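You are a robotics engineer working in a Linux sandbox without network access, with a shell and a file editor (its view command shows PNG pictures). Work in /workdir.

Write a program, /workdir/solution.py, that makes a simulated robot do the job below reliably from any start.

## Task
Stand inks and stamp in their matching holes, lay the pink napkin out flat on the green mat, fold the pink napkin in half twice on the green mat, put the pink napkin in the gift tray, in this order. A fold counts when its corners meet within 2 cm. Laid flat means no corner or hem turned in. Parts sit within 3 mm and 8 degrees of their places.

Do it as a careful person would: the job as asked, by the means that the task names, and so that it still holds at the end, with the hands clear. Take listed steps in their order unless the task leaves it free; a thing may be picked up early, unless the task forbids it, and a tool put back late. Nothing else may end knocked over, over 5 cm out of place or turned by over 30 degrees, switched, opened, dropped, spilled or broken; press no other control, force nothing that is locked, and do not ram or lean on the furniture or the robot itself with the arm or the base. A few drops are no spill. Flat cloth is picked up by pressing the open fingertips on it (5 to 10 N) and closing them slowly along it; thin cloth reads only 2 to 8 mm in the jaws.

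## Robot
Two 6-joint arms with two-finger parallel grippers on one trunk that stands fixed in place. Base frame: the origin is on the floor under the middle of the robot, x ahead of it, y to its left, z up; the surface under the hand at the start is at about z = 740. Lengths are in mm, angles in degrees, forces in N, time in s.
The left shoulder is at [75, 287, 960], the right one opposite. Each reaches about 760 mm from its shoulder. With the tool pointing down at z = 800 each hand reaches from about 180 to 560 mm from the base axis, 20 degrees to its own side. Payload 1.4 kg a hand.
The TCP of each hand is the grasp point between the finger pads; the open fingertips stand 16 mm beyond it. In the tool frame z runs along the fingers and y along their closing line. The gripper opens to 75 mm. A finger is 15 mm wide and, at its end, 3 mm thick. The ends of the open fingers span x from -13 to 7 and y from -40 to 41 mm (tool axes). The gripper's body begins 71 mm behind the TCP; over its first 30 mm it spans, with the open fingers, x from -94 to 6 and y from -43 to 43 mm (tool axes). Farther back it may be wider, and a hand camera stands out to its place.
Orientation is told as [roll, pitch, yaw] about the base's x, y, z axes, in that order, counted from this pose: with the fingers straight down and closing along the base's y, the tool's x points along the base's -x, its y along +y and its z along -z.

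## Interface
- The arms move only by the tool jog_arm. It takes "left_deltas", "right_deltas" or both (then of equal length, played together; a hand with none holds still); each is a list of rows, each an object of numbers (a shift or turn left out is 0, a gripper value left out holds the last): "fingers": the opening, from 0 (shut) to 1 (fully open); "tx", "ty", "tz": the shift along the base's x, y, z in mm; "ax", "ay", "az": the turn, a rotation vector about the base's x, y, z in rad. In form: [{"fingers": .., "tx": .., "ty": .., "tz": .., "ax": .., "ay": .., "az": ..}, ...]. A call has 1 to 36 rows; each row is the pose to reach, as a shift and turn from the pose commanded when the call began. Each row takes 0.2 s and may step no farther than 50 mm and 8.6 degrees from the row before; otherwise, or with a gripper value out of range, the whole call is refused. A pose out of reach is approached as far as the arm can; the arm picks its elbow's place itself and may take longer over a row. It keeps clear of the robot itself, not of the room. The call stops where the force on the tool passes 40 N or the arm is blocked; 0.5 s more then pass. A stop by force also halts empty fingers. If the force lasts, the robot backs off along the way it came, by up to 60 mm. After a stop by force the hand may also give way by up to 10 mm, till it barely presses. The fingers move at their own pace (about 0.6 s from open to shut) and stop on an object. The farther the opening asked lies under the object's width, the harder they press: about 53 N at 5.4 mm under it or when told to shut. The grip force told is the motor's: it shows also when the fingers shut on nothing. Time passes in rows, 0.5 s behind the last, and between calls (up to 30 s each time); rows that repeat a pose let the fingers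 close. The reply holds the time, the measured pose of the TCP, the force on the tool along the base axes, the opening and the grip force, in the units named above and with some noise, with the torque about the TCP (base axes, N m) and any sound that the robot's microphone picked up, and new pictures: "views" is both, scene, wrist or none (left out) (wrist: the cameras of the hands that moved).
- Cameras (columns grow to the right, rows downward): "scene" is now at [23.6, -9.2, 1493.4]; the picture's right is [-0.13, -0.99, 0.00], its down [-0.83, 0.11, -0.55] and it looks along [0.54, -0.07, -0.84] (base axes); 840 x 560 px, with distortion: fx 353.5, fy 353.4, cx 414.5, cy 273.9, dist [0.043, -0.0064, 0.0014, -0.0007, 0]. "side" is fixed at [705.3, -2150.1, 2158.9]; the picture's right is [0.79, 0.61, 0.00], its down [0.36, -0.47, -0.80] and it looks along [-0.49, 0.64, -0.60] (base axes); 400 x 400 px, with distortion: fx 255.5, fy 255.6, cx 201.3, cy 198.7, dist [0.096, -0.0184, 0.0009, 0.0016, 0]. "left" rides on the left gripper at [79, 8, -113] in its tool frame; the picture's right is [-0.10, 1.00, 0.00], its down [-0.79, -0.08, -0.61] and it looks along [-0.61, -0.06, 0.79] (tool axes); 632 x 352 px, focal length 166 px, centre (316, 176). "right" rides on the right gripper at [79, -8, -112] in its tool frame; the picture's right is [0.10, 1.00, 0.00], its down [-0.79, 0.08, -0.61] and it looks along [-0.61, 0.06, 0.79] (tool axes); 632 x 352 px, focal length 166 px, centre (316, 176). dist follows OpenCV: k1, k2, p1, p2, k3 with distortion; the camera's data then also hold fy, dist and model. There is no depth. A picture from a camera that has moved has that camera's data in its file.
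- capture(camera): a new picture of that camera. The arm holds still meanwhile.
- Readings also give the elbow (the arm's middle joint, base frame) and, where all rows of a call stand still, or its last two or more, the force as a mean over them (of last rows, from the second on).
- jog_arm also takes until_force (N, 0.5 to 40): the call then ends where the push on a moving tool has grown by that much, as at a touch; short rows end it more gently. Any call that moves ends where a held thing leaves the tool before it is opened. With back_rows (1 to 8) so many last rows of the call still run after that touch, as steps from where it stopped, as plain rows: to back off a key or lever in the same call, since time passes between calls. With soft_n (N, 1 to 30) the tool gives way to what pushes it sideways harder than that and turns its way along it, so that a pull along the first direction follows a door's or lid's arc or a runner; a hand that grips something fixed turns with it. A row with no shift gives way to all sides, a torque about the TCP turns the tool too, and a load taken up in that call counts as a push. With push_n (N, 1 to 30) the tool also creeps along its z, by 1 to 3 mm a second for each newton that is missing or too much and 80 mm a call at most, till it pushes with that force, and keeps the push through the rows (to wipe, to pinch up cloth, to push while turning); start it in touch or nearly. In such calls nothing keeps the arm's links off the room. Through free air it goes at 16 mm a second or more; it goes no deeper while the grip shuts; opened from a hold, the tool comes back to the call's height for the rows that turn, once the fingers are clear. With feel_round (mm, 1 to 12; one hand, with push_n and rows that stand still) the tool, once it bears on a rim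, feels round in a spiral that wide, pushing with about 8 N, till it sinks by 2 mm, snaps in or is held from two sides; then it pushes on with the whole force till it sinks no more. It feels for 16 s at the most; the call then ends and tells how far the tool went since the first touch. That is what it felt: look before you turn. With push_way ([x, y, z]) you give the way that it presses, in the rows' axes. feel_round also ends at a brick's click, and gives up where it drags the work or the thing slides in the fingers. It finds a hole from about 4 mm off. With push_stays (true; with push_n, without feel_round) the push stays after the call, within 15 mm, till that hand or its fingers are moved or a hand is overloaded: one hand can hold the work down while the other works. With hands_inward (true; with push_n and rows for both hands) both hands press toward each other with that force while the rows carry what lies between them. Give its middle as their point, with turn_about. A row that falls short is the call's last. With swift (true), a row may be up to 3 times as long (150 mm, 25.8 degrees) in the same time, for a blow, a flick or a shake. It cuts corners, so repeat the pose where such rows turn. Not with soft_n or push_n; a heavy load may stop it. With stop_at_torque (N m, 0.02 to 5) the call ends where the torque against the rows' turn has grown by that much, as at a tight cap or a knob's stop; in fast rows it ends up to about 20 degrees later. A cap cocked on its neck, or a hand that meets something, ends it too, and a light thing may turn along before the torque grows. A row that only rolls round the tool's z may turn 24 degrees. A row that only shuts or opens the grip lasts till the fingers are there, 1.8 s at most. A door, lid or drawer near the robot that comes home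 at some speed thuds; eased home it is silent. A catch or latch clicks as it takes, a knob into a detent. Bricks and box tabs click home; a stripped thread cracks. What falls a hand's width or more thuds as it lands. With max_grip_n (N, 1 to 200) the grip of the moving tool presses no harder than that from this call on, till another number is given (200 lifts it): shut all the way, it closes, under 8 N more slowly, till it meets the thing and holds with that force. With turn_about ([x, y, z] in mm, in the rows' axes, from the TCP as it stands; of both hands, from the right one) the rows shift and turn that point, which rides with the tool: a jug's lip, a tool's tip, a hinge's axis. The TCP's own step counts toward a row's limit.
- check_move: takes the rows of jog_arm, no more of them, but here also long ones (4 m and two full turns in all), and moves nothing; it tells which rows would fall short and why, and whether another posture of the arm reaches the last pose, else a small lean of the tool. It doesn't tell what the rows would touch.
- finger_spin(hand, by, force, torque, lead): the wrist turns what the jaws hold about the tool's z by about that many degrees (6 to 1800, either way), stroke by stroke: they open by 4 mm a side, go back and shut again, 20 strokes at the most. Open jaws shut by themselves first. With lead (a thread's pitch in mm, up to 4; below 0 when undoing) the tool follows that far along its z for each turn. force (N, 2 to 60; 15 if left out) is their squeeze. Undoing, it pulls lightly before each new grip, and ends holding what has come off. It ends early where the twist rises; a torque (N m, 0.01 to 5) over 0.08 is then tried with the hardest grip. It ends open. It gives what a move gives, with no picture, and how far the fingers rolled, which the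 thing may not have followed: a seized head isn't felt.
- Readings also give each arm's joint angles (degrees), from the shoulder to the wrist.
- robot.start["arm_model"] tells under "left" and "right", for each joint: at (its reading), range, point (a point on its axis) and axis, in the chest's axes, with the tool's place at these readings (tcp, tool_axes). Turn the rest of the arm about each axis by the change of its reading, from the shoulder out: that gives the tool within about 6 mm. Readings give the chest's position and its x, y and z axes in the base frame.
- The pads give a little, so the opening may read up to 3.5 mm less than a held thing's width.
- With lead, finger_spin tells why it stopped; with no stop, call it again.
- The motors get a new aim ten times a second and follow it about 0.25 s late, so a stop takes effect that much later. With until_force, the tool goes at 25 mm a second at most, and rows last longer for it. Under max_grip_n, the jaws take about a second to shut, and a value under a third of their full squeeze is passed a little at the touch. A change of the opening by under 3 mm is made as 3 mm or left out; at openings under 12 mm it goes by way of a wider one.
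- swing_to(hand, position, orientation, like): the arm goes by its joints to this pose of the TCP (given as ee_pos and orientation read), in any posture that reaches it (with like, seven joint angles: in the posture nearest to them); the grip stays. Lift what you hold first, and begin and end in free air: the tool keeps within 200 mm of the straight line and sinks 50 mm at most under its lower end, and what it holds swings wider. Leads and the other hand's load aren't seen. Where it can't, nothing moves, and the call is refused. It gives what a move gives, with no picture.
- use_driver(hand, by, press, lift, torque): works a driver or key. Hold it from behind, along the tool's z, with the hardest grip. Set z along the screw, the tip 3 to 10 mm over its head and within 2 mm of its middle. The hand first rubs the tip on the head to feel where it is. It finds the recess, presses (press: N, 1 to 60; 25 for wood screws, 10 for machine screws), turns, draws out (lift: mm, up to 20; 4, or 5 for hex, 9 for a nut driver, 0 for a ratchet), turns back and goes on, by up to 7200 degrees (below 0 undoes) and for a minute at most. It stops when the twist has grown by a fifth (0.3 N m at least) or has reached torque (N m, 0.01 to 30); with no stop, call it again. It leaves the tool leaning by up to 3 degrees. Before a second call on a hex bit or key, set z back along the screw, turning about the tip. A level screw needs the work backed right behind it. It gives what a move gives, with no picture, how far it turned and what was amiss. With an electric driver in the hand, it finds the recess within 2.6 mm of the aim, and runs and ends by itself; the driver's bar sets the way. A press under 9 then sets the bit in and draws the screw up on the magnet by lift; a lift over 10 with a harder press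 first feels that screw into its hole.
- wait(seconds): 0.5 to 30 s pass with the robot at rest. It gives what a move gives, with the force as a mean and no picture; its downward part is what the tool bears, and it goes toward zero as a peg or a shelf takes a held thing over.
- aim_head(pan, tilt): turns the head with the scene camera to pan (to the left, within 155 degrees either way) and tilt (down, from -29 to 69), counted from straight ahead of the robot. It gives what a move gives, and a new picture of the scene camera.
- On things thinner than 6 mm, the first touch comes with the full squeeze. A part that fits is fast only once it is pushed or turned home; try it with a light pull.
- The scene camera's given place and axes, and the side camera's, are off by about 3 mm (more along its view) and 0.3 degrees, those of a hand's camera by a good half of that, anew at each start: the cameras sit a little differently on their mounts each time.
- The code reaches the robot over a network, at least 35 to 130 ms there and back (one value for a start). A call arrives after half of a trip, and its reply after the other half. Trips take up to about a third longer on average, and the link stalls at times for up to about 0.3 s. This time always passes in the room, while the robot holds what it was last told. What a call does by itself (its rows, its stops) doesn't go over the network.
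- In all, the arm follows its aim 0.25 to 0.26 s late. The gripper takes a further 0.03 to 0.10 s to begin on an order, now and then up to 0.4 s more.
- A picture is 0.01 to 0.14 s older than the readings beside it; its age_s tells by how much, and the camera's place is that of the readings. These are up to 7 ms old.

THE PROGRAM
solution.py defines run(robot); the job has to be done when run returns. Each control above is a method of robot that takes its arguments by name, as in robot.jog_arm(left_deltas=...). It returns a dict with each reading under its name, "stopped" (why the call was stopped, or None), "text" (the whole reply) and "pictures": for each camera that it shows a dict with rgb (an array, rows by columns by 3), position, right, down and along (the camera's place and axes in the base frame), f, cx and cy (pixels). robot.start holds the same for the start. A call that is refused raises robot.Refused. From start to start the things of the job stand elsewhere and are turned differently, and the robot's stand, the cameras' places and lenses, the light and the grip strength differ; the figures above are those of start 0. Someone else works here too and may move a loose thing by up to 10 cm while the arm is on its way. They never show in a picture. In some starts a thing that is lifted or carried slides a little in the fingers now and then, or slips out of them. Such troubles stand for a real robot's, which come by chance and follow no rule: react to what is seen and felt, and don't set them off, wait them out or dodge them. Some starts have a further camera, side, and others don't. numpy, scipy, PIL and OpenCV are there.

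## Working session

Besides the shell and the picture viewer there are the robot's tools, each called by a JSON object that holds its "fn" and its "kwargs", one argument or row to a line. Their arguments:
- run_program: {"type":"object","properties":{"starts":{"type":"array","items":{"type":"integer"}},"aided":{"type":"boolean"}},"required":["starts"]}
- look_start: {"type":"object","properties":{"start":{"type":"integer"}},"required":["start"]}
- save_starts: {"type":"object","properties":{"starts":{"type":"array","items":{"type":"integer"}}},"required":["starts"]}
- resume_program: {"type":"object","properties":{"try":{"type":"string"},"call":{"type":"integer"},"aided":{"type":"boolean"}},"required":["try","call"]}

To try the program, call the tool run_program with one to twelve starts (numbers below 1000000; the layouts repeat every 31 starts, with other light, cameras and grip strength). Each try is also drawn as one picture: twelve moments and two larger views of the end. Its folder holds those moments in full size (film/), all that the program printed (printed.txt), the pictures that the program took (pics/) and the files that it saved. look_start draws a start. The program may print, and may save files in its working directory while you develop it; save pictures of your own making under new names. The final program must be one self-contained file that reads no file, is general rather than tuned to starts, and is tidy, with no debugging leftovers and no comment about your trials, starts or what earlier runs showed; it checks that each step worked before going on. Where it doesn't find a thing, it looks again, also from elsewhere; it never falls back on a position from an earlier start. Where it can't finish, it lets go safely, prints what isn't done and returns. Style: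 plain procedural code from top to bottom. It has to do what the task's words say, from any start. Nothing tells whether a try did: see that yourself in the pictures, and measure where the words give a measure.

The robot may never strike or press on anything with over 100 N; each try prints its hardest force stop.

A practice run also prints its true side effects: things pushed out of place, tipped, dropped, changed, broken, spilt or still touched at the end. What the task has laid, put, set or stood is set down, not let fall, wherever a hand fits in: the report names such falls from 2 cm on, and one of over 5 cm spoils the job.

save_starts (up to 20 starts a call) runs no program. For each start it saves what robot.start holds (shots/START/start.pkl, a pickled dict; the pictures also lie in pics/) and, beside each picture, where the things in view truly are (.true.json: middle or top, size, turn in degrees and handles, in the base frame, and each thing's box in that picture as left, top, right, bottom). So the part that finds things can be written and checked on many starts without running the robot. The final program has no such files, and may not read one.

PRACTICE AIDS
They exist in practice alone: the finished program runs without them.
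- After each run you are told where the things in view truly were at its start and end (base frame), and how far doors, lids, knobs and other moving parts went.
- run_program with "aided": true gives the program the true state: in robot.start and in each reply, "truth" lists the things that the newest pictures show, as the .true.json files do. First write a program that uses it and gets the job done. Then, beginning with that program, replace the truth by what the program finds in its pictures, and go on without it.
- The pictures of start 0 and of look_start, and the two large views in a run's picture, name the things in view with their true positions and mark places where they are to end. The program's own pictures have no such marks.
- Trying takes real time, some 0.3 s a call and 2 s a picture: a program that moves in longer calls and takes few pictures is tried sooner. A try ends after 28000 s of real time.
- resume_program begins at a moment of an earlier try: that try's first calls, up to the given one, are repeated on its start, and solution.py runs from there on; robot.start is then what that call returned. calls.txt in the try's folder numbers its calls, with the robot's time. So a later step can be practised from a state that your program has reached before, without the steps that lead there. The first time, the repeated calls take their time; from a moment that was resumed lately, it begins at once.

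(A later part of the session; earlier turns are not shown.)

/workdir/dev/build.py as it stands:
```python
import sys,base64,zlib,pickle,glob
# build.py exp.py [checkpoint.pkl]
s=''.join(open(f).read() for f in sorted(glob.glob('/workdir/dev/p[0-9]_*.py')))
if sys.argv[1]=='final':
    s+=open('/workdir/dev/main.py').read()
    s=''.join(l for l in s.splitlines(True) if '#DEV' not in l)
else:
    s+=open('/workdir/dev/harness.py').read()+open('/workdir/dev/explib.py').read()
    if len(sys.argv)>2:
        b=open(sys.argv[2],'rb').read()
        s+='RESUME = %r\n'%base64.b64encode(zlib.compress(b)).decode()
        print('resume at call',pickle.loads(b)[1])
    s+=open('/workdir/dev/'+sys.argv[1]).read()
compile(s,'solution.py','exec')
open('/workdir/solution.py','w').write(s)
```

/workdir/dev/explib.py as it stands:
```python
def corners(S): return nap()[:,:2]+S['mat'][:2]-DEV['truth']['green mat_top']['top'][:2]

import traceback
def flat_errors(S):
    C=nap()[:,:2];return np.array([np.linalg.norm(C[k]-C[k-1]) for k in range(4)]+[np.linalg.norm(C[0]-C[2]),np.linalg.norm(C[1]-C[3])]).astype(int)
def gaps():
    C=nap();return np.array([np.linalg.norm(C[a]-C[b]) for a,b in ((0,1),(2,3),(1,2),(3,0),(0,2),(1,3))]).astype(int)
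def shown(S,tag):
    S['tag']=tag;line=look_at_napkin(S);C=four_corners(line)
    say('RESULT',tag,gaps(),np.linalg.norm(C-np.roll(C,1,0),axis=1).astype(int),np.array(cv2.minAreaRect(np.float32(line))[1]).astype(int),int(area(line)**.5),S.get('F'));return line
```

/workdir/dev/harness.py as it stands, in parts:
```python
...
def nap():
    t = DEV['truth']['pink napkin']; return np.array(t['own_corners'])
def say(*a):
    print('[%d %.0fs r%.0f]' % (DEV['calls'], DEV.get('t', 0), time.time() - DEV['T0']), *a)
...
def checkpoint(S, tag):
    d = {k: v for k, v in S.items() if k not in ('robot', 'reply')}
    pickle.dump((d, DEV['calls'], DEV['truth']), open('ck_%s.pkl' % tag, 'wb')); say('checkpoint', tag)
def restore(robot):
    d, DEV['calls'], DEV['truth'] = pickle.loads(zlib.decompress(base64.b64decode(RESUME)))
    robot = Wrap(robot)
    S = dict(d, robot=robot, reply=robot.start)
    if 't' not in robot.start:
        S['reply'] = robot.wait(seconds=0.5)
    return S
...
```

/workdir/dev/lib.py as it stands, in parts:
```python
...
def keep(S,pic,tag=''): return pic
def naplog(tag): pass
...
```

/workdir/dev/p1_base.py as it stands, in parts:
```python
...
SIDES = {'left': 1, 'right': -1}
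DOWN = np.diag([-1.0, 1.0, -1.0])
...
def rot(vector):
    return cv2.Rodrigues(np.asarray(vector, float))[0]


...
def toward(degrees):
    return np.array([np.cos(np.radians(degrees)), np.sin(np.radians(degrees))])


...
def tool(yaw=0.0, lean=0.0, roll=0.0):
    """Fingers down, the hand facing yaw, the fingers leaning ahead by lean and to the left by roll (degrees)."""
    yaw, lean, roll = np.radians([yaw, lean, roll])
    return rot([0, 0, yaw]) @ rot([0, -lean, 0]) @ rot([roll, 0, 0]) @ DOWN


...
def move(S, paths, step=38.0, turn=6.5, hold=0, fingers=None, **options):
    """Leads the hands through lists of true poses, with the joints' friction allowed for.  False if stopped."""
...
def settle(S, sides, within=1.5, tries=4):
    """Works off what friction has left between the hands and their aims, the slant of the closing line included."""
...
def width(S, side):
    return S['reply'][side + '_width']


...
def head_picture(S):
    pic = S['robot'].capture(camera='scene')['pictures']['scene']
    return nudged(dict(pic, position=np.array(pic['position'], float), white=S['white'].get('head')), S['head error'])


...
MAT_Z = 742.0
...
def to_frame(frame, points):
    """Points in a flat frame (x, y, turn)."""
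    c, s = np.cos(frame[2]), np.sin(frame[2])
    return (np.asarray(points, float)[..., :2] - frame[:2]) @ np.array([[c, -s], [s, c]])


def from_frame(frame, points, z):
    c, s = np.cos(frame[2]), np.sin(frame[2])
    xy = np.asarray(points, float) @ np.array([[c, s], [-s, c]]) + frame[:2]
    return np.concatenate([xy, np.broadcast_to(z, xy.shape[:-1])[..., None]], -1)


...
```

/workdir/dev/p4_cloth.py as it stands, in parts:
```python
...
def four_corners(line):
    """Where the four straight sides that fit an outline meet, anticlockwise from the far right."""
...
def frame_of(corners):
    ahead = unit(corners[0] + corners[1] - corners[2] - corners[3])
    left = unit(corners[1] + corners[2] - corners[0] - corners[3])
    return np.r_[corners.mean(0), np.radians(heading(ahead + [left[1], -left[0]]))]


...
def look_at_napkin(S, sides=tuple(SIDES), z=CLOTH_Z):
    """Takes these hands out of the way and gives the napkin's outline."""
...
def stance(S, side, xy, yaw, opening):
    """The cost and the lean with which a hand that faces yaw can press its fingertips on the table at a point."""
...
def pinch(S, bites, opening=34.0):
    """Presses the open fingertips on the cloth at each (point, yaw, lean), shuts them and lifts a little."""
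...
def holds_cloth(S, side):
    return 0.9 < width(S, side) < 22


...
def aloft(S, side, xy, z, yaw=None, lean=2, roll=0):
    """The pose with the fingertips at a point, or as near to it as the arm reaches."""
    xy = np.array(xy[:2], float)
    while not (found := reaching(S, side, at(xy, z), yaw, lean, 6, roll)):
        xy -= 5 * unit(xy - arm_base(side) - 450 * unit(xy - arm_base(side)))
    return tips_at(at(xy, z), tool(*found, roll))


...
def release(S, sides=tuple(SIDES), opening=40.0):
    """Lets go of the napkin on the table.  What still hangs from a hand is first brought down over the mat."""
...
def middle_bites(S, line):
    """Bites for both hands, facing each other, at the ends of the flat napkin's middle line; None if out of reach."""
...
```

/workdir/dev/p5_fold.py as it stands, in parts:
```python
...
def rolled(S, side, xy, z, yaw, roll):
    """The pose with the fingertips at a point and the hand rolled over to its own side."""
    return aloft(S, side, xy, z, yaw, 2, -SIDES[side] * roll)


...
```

```bash
cd /workdir; grep -n "reaching(\|tool(.*,.*,.*)" dev/p[1-5]_*.py | cut -c1-170; python3 - <<'E'
p='dev/p1_base.py';s=open(p).read()
s=s.replace("rot([0, 0, yaw]) @ rot([0, -lean, 0]) @ rot([roll, 0, 0]) @ DOWN","rot([0, 0, yaw]) @ rot([roll, 0, 0]) @ rot([0, -lean, 0]) @ DOWN")
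open(p,'w').write(s)
E
cat > dev/exp20.py <<'E'
def run(robot):
    S=restore(robot);rng=np.random.default_rng(1)
    try:
        line=look_at_napkin(S);bites=middle_bites(S,line);half=np.linalg.norm(bites['left'][0]-bites['right'][0])/2
        pinch(S,bites);x0=S['mat'][0]-140;y0=S['mat'][1];L=156
        def stage(a,h,roll,taut): return {s:aloft(S,s,[x0+a,y0+g*(half+taut)],MAT_Z+h,-90*g,3,g*roll) for s,g in SIDES.items()}
        def go(pts,roll,taut,**k):
            st=[stage(a,h,roll,taut) for a,h in pts];move(S,{s:[p[s] for p in st] for s in SIDES},**k)
        go([(150,100)],0,0,step=30)
        for k in range(40):
            roll=rng.choice([0,45]);taut=rng.choice([3,10,18]);a1,late=[(90,44),(45,24),(45,80),(110,24)][k%4];step=rng.choice([14,26,40])
            run=a1+late+L-44
            go([(run*.6,L*.8),(run,L+16)],roll,taut,step=32,hold=3);settle(S,SIDES,4,1);up=nap()
            go([(run-a1,L-20),(late,24),(0,12)],roll,taut,step=step,hold=2);C=nap()
            if k==0: o=np.argsort(-up[:,1]);pairs=[o[:2],o[2:]];pairs=[p[np.argsort(up[p,0])] for p in pairs]
            say('LAY',roll,taut,a1,late,step,[(C[p[1]]-C[p[0]])[:2].astype(int).tolist() for p in pairs],'x',(C[np.concatenate(pairs),0]-x0).astype(int),'up',[(up[p[1]]-up[p[0]]).astype(int).tolist() for p in pairs],up[:,2].min(),[width(S,s) for s in SIDES])
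            if not all(holds_cloth(S,s) for s in SIDES): break
    except Exception: print(traceback.format_exc())
E
python3 dev/build.py exp20.py runs/024_start2/ck_flat0.pkl; V=1 python3 dev/mock.py runs/024_start2/ck_flat0.pkl runs/024_start2/p380_head_pull.pkl | cut -c1-200 | sed -n 20,50p
```

```text
dev/p1_base.py:62:def tool(yaw=0.0, lean=0.0, roll=0.0):
dev/p1_base.py:259:def reaching(S, side, point, yaw=None, lean=10, spare=10, roll=0):
dev/p1_base.py:266:        if margin(S, side, *tips_at(point, tool(turned, leaned, roll))) > spare:
dev/p1_base.py:551:            R = tool(bearing, lean + extra, sign * roll) @ rot([0, 0, np.radians(sign * turn + bearing / 2)])
dev/p3_parts.py:155:        found = reaching(S, side, spot, None, 0)
dev/p4_cloth.py:133:            low, high = (tips_at(at(xy, MAT_Z + z), tool(yaw, lean)) for z in (-14, 60))
dev/p4_cloth.py:169:    return {side: tips_at(at(xy, MAT_Z + height), tool(yaw, lean)) for side, (xy, yaw, lean) in bites.items()}
dev/p4_cloth.py:214:    while not (found := reaching(S, side, at(xy, z), yaw, lean, 6, roll)):
dev/p4_cloth.py:261:                                   and reaching(S, side, at(point(side, run), top), yaw, 2, 6, roll)
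resume at call 380
[391 20s r0] pinch [('left', array([430.2,   4.4, -90.2,   3. ])), ('right', array([ 429.2, -268.5,   89.8,    3. ]))] [array([-18.5,   8.4,   0. ]), array([-19.7,   3.5,   0. ])] [array([-18.5,   8.4
    left 3 [436.  40. 854.] [-37.  51. -35. -17.  -6. -55.] 1.5
    right 3 [ 434. -236.  854.] [ 13.  30.   1. -31.   6.  73.] 1.5
    left 10 [534.  48. 905.] [-19.  60. -59. -14. -40. -69.] 1.5
    right 10 [ 527. -248.  907.] [  1.  48. -40. -12.  26.  66.] 1.5
    left 2 [535.  48. 923.] [-19.  57. -57. -15. -38. -67.] 1.5
    right 2 [ 528. -249.  920.] [  2.  45. -38. -13.  24.  68.] 1.5
    left 14 [287.  51. 760.] [-50.  34.  19. -55.  -4. -41.] 1.5
    right 14 [ 279. -252.  755.] [ 19.  15.  51. -66.   4.  67.] 1.5
[395 28s r0] LAY 0 10 90 44 40 [[310, -1], [315, -9]] x [-10 299 -18 296] up [[310, -1, -4], [315, -9, 1]] 743.0 [1.5, 1.5]
    left 14 [473.  41. 901.] [-45.  26.  10. -70.  25. -58.] 1.5
    right 14 [ 468. -242.  900.] [ 17.   3.  41. -85.  -6.  76.] 1.5
    left 2 [471.  43. 913.] [-46.  24.  12. -72.  26. -57.] 1.5
    left 21 [286.  58. 741.] [-70.  35.  44. -97.  39. -30.] 1.5
    right 21 [ 280. -255.  744.] [  47.   25.   67. -105.  -41.   17.] 1.5
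[398 37s r0] LAY 45 3 45 24 14 [[310, -1], [315, -9]] x [-10 299 -18 296] up [[310, -1, -4], [315, -9, 1]] 743.0 [1.5, 1.5]
    left 14 [529.  56. 899.] [-38.  32.   2. -70.  20. -64.] 1.5
    right 14 [ 524. -258.  898.] [ 12.  13.  29. -84.  -3.  79.] 1.5
    left 2 [527.  57. 914.] [-39.  30.   3. -72.  22. -63.] 1.5
    right 2 [ 520. -259.  905.] [ 12.  11.  31. -85.  -4.  78.] 1.5
    left 25 [288.  66. 755.] [-69.  31.  48. -99.  38. -32.] 1.5
    right 25 [ 285. -264.  750.] [  44.   23.   69. -107.  -41.   19.] 1.5
[401 47s r0] LAY 45 18 45 80 14 [[310, -1], [315, -9]] x [-10 299 -18 296] up [[310, -1, -4], [315, -9, 1]] 743.0 [1.5, 1.5]
    left 19 [534.  56. 906.] [-18.  59. -57. -14. -40. -70.] 1.5
    right 19 [ 527. -255.  907.] [  0.  48. -40. -12.  26.  67.] 1.5
    left 2 [535.  56. 923.] [-18.  56. -55. -15. -39. -68.] 1.5
    right 2 [ 528. -257.  920.] [  1.  45. -38. -13.  25.  68.] 1.5
    left 18 [287.  59. 760.] [-50.  33.  21. -56.  -4. -42.] 1.5
    right 18 [ 278. -259.  755.] [ 18.  15.  52. -66.   4.  69.] 1.5
[404 57s r0] LAY 0 18 110 24 26 [[310, -1], [315, -9]] x [-10 299 -18 296] up [[310, -1, -4], [315, -9, 1]] 743.0 [1.5, 1.5]
    left 15 [534.  56. 906.] [-18.  59. -57. -14. -40. -70.] 1.5
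```

```bash
cd /workdir; sed -i "s/x0=S\['mat'\]\[0\]-140/x0=S['mat'][0]-105/" dev/exp20.py; python3 dev/build.py exp20.py runs/024_start2/ck_flat0.pkl
```

```text
resume at call 380
```

{"fn": "resume_program", "kwargs": {
  "try": "024_start2",
  "call": 380,
  "aided": true
}}

```text
start 2: the program ran to its end; ended at 977 s after 131 calls; force stops 0; side effects: kit napkin is still touched; picture: runs/030_start2/film.png
truly, at the start (base frame, mm): gift tray middle [388.0, 220.0, 754.0], turned -149.0 degrees; blue ink bottle middle [219.0, -226.0, 769.0], turned 35.0 degrees; red ink bottle middle [311.0, -356.0, 769.0], turned 108.0 degrees; yellow ink bottle middle [404.0, -383.0, 769.0], turned -34.0 degrees; green ink bottle middle [259.0, -396.0, 769.0], turned 0.0 degrees; snowflake stamp middle [424.0, -454.0, 767.0], turned 18.0 degrees; pink napkin middle [561.0, -326.0, 756.0], its own corners [[530.0, -233.0, 744.0], [513.0, -313.0, 741.0], [552.0, -492.0, 741.0], [644.0, -270.0, 741.0]], 32% lying open; green mat top [425.0, -100.0, 742.0], turned -90.0 degrees; gift tray top [405.0, 194.0, 746.0], turned -149.0 degrees
truly, at the end (base frame, mm): gift tray middle [356.0, 235.0, 754.0], turned -151.0 degrees; blue ink bottle middle [374.0, 367.0, 773.0], turned 180.0 degrees; red ink bottle middle [340.0, 348.0, 773.0], turned -114.0 degrees; yellow ink bottle middle [306.0, 329.0, 773.0], turned 107.0 degrees; green ink bottle middle [272.0, 309.0, 773.0], turned 148.0 degrees; snowflake stamp middle [237.0, 289.0, 771.0], turned 176.0 degrees; pink napkin middle [387.0, -103.0, 744.0], its own corners [[457.0, 57.0, 743.0], [464.0, 52.0, 743.0], [458.0, -265.0, 743.0], [455.0, -257.0, 748.0]], 50% lying open;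 green mat top [425.0, -100.0, 742.0], turned -90.0 degrees; gift tray top [371.0, 208.0, 746.0], turned -151.0 degrees; green album page middle [347.0, -615.0, 755.0], turned -87.0 degrees; purple album page middle [433.0, -615.0, 755.0], turned -88.0 degrees; ribbed drying rest middle [435.0, -615.0, 746.0], turned -90.0 degrees; red album page middle [519.0, -615.0, 755.0], turned -91.0 degrees
2, 1.8]
[451 806s r1239] LAY 0 3 110 24 40 [[-3, 3], [-1, 5]] x [137 134 135 134] up [[1, 2, -1], [39, 11, 9]] 754.0 [2.2, 1.8]
[454 816s r1270] LAY 0 10 90 44 14 [[1, 2], [2, 4]] x [142 143 135 137] up [[3, 1, 1], [23, 6, 6]] 763.0 [2.2, 1.8]
[457 824s r1290] LAY 0 10 45 24 26 [[-2, 3], [2, 5]] x [142 140 136 138] up [[0, 4, 3], [5, 3, 4]] 764.0 [2.2, 1.8]
[460 833s r1315] LAY 0 18 45 80 26 [[-1, 2], [1, 3]] x [142 141 138 139] up [[0, 2, 2], [21, 8, 7]] 766.0 [2.2, 1.8]
[463 841s r1339] LAY 45 18 110 24 40 [[-13, 5], [-3, 9]] x [143 130 146 143] up [[-3, 7, 19], [5, 6, 9]] 764.0 [2.2, 1.8]
[466 851s r1370] LAY 0 3 90 44 40 [[-1, 2], [0, 3]] x [139 138 136 136] up [[0, 5, 1], [29, 10, 7]] 765.0 [2.2, 1.8]
[469 859s r1392] LAY 45 18 45 24 26 [[-12, 5], [-2, 9]] x [141 129 144 142] up [[-3, 7, 18], [4, 7, 9]] 765.0 [2.2, 1.8]
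[472 869s r1421] LAY 0 3 45 80 26 [[0, 3], [1, 4]] x [142 142 134 135] up [[7, 3, 0], [26, 9, 5]] 763.0 [2.2, 1.8]
[475 877s r1441] LAY 45 18 110 24 40 [[-12, 6], [-3, 9]] x [142 130 146 143] up [[-6, 8, 18], [14, 8, 9]] 761.0 [2.2, 1.8]
[478 887s r1470] LAY 0 10 90 44 40 [[0, 4], [3, 6]] x [140 140 134 137] up [[8, 2, -1], [16, 3, 6]] 766.0 [2.2, 1.8]
[481 894s r1488] LAY 0 10 45 24 40 [[0, 4], [2, 6]] x [138 138 132 134] up [[0, 4, 4], [12, 5, 5]] 762.0 [2.2, 1.8]
[484 902s r1510] LAY 45 10 45 80 40 [[-8, 4], [-2, 8]] x [142 134 145 143] up [[-1, 6, 9], [8, 8, 10]] 762.0 [2.2, 1.8]
[487 909s r1536] LAY 45 18 110 24 40 [[-14, 6], [-4, 11]] x [145 131 145 141] up [[-5, 8, 18], [5, 8, 9]] 760.0 [2.2, 1.8]
[490 920s r1566] LAY 0 3 90 44 26 [[0, 4], [3, 6]] x [140 140 133 136] up [[1, 5, 0], [26, 14, 6]] 770.0 [2.2, 1.5]
[493 927s r1585] LAY 45 3 45 24 40 [[-6, 6], [-2, 8]] x [141 135 137 135] up [[-3, 7, 9], [4, 8, 8]] 761.0 [2.2, 1.8]
[496 934s r1603] LAY 45 18 45 80 40 [[-10, 6], [-2, 9]] x [145 135 146 144] up [[-6, 8, 15], [2, 9, 8]] 765.0 [2.2, 1.8]
[499 944s r1632] LAY 0 10 110 24 40 [[-2, 6], [2, 8]] x [136 134 130 132] up [[10, 2, -1], [20, 9, 8]] 764.0 [2.2, 1.8]
[502 954s r1668] LAY 0 3 90 44 26 [[-2, 5], [2, 7]] x [143 141 133 135] up [[1, 5, 0], [37, 16, 10]] 768.0 [2.2, 1.8]
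[505 961s r1692] LAY 0 3 45 24 40 [[-1, 4], [2, 7]] x [138 137 126 128] up [[-1, 4, 2], [16, 5, 4]] 765.0 [2.2, 1.8]
[508 969s r1714] LAY 45 18 45 80 40 [[-8, 5], [-2, 8]] x [144 136 148 146] up [[-4, 8, 15], [8, 9, 9]] 761.0 [2.2, 1.5]
[511 977s r1737] LAY 45 3 110 24 26 [[-7, 5], [-3, 8]] x [144 137 138 135] up [[-3, 9, 9], [3, 8, 8]] 761.0 [2.2, 1.5]
```

```bash
cd /workdir; grep -E "LAY|stopped|NOTE|pinch" runs/030_start2/printed.txt | cut -d']' -f2- | sort | cut -c1-170
```

```text
 LAY 0 10 110 24 26 [[-2, 2], [2, 5]] x [140 138 135 137] up [[6, 1, 0], [26, 3, 8]] 763.0 [2.2, 1.8]
 LAY 0 10 110 24 40 [[-2, 6], [2, 8]] x [136 134 130 132] up [[10, 2, -1], [20, 9, 8]] 764.0 [2.2, 1.8]
 LAY 0 10 45 24 26 [[-1, 2], [1, 6]] x [142 141 133 134] up [[-1, 2, 2], [15, 3, 5]] 768.0 [2.2, 1.8]
 LAY 0 10 45 24 26 [[-2, 3], [2, 5]] x [142 140 136 138] up [[0, 4, 3], [5, 3, 4]] 764.0 [2.2, 1.8]
 LAY 0 10 45 24 40 [[0, 4], [2, 6]] x [138 138 132 134] up [[0, 4, 4], [12, 5, 5]] 762.0 [2.2, 1.8]
 LAY 0 10 45 80 40 [[1, 0], [1, 3]] x [140 141 136 137] up [[6, -1, -2], [30, 5, 9]] 769.0 [2.2, 1.8]
 LAY 0 10 90 44 14 [[1, 2], [2, 4]] x [142 143 135 137] up [[3, 1, 1], [23, 6, 6]] 763.0 [2.2, 1.8]
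 LAY 0 10 90 44 40 [[-4, 2], [1, 3]] x [137 133 131 132] up [[7, 0, 1], [49, -2, 9]] 769.0 [2.2, 1.8]
 LAY 0 10 90 44 40 [[0, 4], [3, 6]] x [140 140 134 137] up [[8, 2, -1], [16, 3, 6]] 766.0 [2.2, 1.8]
 LAY 0 18 110 24 26 [[-3, 2], [-1, 4]] x [143 140 139 138] up [[1, 1, 1], [32, 3, 10]] 762.0 [2.2, 1.8]
 LAY 0 18 45 80 26 [[-1, 2], [1, 3]] x [142 141 138 139] up [[0, 2, 2], [21, 8, 7]] 766.0 [2.2, 1.8]
 LAY 0 18 90 44 14 [[-3, 2], [-1, 6]] x [143 140 137 136] up [[0, 1, 2], [34, 4, 11]] 767.0 [2.2, 1.8]
 LAY 0 3 110 24 40 [[-3, 3], [-1, 5]] x [137 134 135 134] up [[1, 2, -1], [39, 11, 9]] 754.0 [2.2, 1.8]
 LAY 0 3 110 24 40 [[-3, 4], [1, 4]] x [138 135 129 130] up [[0, 2, -3], [29, -1, 8]] 763.0 [2.2, 1.8]
 LAY 0 3 45 24 40 [[-1, 4], [2, 7]] x [138 137 126 128] up [[-1, 4, 2], [16, 5, 4]] 765.0 [2.2, 1.8]
 LAY 0 3 45 24 40 [[-2, 3], [0, 3]] x [134 132 134 134] up [[0, 2, 1], [5, 3, 5]] 764.0 [2.2, 1.8]
 LAY 0 3 45 80 26 [[-1, 2], [2, 3]] x [141 140 132 134] up [[17, 2, -3], [31, 2, 7]] 764.0 [2.2, 1.8]
 LAY 0 3 45 80 26 [[0, 3], [1, 4]] x [142 142 134 135] up [[7, 3, 0], [26, 9, 5]] 763.0 [2.2, 1.8]
 LAY 0 3 45 80 40 [[0, 1], [3, 3]] x [140 140 129 132] up [[0, 1, -2], [36, 0, 9]] 768.0 [2.2, 1.8]
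 LAY 0 3 90 44 26 [[-2, 5], [2, 7]] x [143 141 133 135] up [[1, 5, 0], [37, 16, 10]] 768.0 [2.2, 1.8]
 LAY 0 3 90 44 26 [[0, 4], [3, 6]] x [140 140 133 136] up [[1, 5, 0], [26, 14, 6]] 770.0 [2.2, 1.5]
 LAY 0 3 90 44 40 [[-1, 2], [0, 3]] x [139 138 136 136] up [[0, 5, 1], [29, 10, 7]] 765.0 [2.2, 1.8]
 LAY 45 10 45 80 40 [[-8, 4], [-2, 8]] x [142 134 145 143] up [[-1, 6, 9], [8, 8, 10]] 762.0 [2.2, 1.8]
 LAY 45 18 110 24 26 [[-4, 1], [-2, 3]] x [142 138 142 140] up [[-1, 3, 11], [14, 2, 11]] 766.0 [2.2, 1.8]
 LAY 45 18 110 24 40 [[-12, 6], [-3, 9]] x [142 130 146 143] up [[-6, 8, 18], [14, 8, 9]] 761.0 [2.2, 1.8]
 LAY 45 18 110 24 40 [[-13, 5], [-3, 9]] x [143 130 146 143] up [[-3, 7, 19], [5, 6, 9]] 764.0 [2.2, 1.8]
 LAY 45 18 110 24 40 [[-14, 6], [-4, 11]] x [145 131 145 141] up [[-5, 8, 18], [5, 8, 9]] 760.0 [2.2, 1.8]
 LAY 45 18 45 24 26 [[-12, 5], [-2, 9]] x [141 129 144 142] up [[-3, 7, 18], [4, 7, 9]] 765.0 [2.2, 1.8]
 LAY 45 18 45 80 14 [[-6, 2], [-4, 3]] x [142 136 141 137] up [[-1, 4, 10], [8, 2, 12]] 769.0 [2.2, 1.8]
 LAY 45 18 45 80 40 [[-10, 6], [-2, 9]] x [145 135 146 144] up [[-6, 8, 15], [2, 9, 8]] 765.0 [2.2, 1.8]
 LAY 45 18 45 80 40 [[-8, 5], [-2, 8]] x [144 136 148 146] up [[-4, 8, 15], [8, 9, 9]] 761.0 [2.2, 1.5]
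 LAY 45 18 90 44 14 [[-5, 3], [-1, 5]] x [142 137 146 145] up [[-3, 4, 10], [8, 5, 10]] 764.0 [2.2, 1.8]
 LAY 45 3 110 24 26 [[-7, 5], [-3, 8]] x [144 137 138 135] up [[-3, 9, 9], [3, 8, 8]] 761.0 [2.2, 1.5]
 LAY 45 3 45 24 14 [[-3, 0], [-3, 1]] x [134 131 136 133] up [[0, 1, 11], [11, 4, 12]] 766.0 [2.2, 1.8]
 LAY 45 3 45 24 14 [[-4, 2], [-2, 6]] x [140 136 134 132] up [[-1, 2, 9], [4, 4, 11]] 766.0 [2.2, 1.8]
 LAY 45 3 45 24 26 [[-5, 3], [-2, 6]] x [140 135 137 135] up [[-2, 2, 9], [16, 5, 12]] 768.0 [2.2, 1.8]
 LAY 45 3 45 24 40 [[-6, 6], [-2, 8]] x [141 135 137 135] up [[-3, 7, 9], [4, 8, 8]] 761.0 [2.2, 1.8]
 LAY 45 3 45 80 40 [[-6, 3], [-3, 4]] x [142 136 142 139] up [[-1, 4, 8], [6, 6, 10]] 766.0 [2.2, 1.8]
 LAY 45 3 90 44 26 [[-5, 1], [-4, 4]] x [141 136 140 136] up [[-1, 2, 9], [6, 4, 11]] 766.0 [2.2, 1.8]
 LAY 45 3 90 44 26 [[-6, 2], [-4, 5]] x [141 135 141 137] up [[-1, 3, 9], [9, 5, 11]] 762.0 [2.2, 1.8]
 pinch [('left', array([430.4,   4.1, -90.3,   3. ])), ('right', array([ 429. , -268.6,   89.7,    3. ]))] [array([ 0. , -1.2, 11.7]), array([-0.5, -1.3, 11.3])] [array([
```

```bash
cd /workdir; cat > dev/exp21.py <<'E'
def run(robot):
    S=restore(robot);rng=np.random.default_rng(1)
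    try:
        line=look_at_napkin(S);C=four_corners(line);yaw=np.degrees(frame_of(C)[2])
        far,near=(C[0]+C[1])/2-20*toward(yaw),(C[2]+C[3])/2+20*toward(yaw);half=np.linalg.norm(far-near)/2
        pinch(S,{'left':(near,yaw,stance(S,'left',near,yaw,34)[1])});naplog('B')
        move(S,{'left':rolled(S,'left',near,MAT_Z+18,yaw,52)},hold=1);settle(S,['left'],2,2)
        pinch(S,{'right':(far,yaw,stance(S,'right',far,yaw,34)[1])});naplog('A')
        move(S,{'left':rolled(S,'left',near,MAT_Z+60,yaw,30),'right':rolled(S,'right',far,MAT_Z+60,yaw,35)});naplog('lift')
        frame=np.r_[S['mat'][0]-85,S['mat'][1]-30,np.radians(15)];L=156
        def stage(a,h,rA,rB,taut): return {'right':aloft(S,'right',from_frame(frame,[a,-half-taut],0),MAT_Z+h,-75,2,rA),'left':aloft(S,'left',from_frame(frame,[a,half+taut],0),MAT_Z+h,-75,25,-rB)}
        def go(pts,*v,**k):
            st=[stage(a,h,*v) for a,h in pts];move(S,{s:[p[s] for p in st] for s in SIDES},**k)
        move(S,{'left':rolled(S,'left',near,MAT_Z+170,yaw,20),'right':rolled(S,'right',far,MAT_Z+170,yaw,45)})
        for k in range(10):
            rA,rB=[(52,0),(40,10),(60,-10),(30,20),(52,0)][k%5];taut=[4,12][k//5];a1,late=(70,30)
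            run=a1+late+L-44
            go([(run*.6,L*.8),(run,L+16)][k==0:],rA,rB,taut,step=32,hold=3);settle(S,SIDES,4,1);up=nap()
            go([(run-a1,L-20),(late,24),(0,14)],rA,rB,taut,step=26,hold=2)
            say('LAY',rA,rB,taut,to_frame(frame,nap()).astype(int).tolist(),gaps().max(),'up',up[:,2],[width(S,s) for s in SIDES])
            keep(S,head_picture(S),'laid')
            if not all(holds_cloth(S,s) for s in SIDES): break
        release(S,opening=30);shown(S,'fold2');checkpoint(S,'twice')
    except Exception: print(traceback.format_exc())
E
python3 dev/build.py exp21.py runs/024_start2/ck_once0.pkl; V=1 python3 dev/mock.py runs/024_start2/ck_once0.pkl runs/024_start2/p398_head_fold1.pkl | cut -c1-150 | sed -n 26,52p
```

```text
resume at call 398
[420 34s r0] A open 0.5 top 754.0 [[361, 33, 745], [357, 32, 748], [352, -275, 747], [360, -279, 743]] 
    left 7 [ 378. -116.  801.] [-42.  52. -17. -56. -22.  44.] 1.5
    right 7 [ 498. -126.  820.] [  7.  54. -22. -39.  37. -13.] 1.5
[421 36s r0] lift open 0.5 top 754.0 [[361, 33, 745], [357, 32, 748], [352, -275, 747], [360, -279, 743]] 
    left 4 [ 377. -116.  906.] [-44.  59. -58. -14. -14.  45.] 1.5
    right 4 [ 500. -127.  939.] [  4.  48. -34. -22.  48. -11.] 1.5
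    left 16 [532. -11. 902.] [-28.  62. -63. -22. -27. -44.] 1.5
    right 16 [ 562. -142.  914.] [ 12.  20.  25. -96.   1. -92.] 1.5
    left 2 [532. -11. 922.] [-28.  59. -61. -22. -26. -43.] 1.5
    right 2 [ 564. -141.  903.] [ 12.  22.  23. -95.   3. -90.] 1.5
    left 36 [352. -56. 769.] [-48.  40.   7. -69. -13. -26.] 1.5
Traceback (most recent call last):
  File "solution.py", line 1798, in run
    go([(run-a1,L-20),(late,24),(0,14)],rA,rB,taut,step=26,hold=2)
    ~~^^^^^^^^^^^^^^^^^^^^^^^^^^^^^^^^^^^^^^^^^^^^^^^^^^^^^^^^^^^^
  File "solution.py", line 1792, in go
    st=[stage(a,h,*v) for a,h in pts];move(S,{s:[p[s] for p in st] for s in SIDES},**k)
                                      ~~~~^^^^^^^^^^^^^^^^^^^^^^^^^^^^^^^^^^^^^^^^^^^^^
  File "solution.py", line 213, in move
    return send(S, in_small_steps(S, plans), fingers, **options)
  File "solution.py", line 156, in send
    S['reply'] = S['robot'].jog_arm(**rows, **dict(options, views='none'))
                 ~~~~~~~~~~~~~~~~~~^^^^^^^^^^^^^^^^^^^^^^^^^^^^^^^^^^^^^^^
  File "solution.py", line 1731, in call
    rep = getattr(self.r, name)(**k); self.note(rep)
  File "/workdir/dev/mock.py", line 26, in jog_arm
    assert np.linalg.norm(p-last[0])<=50 and np.degrees(np.linalg.norm(G['rotvec'](R@last[1].T)))<=8.6
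```

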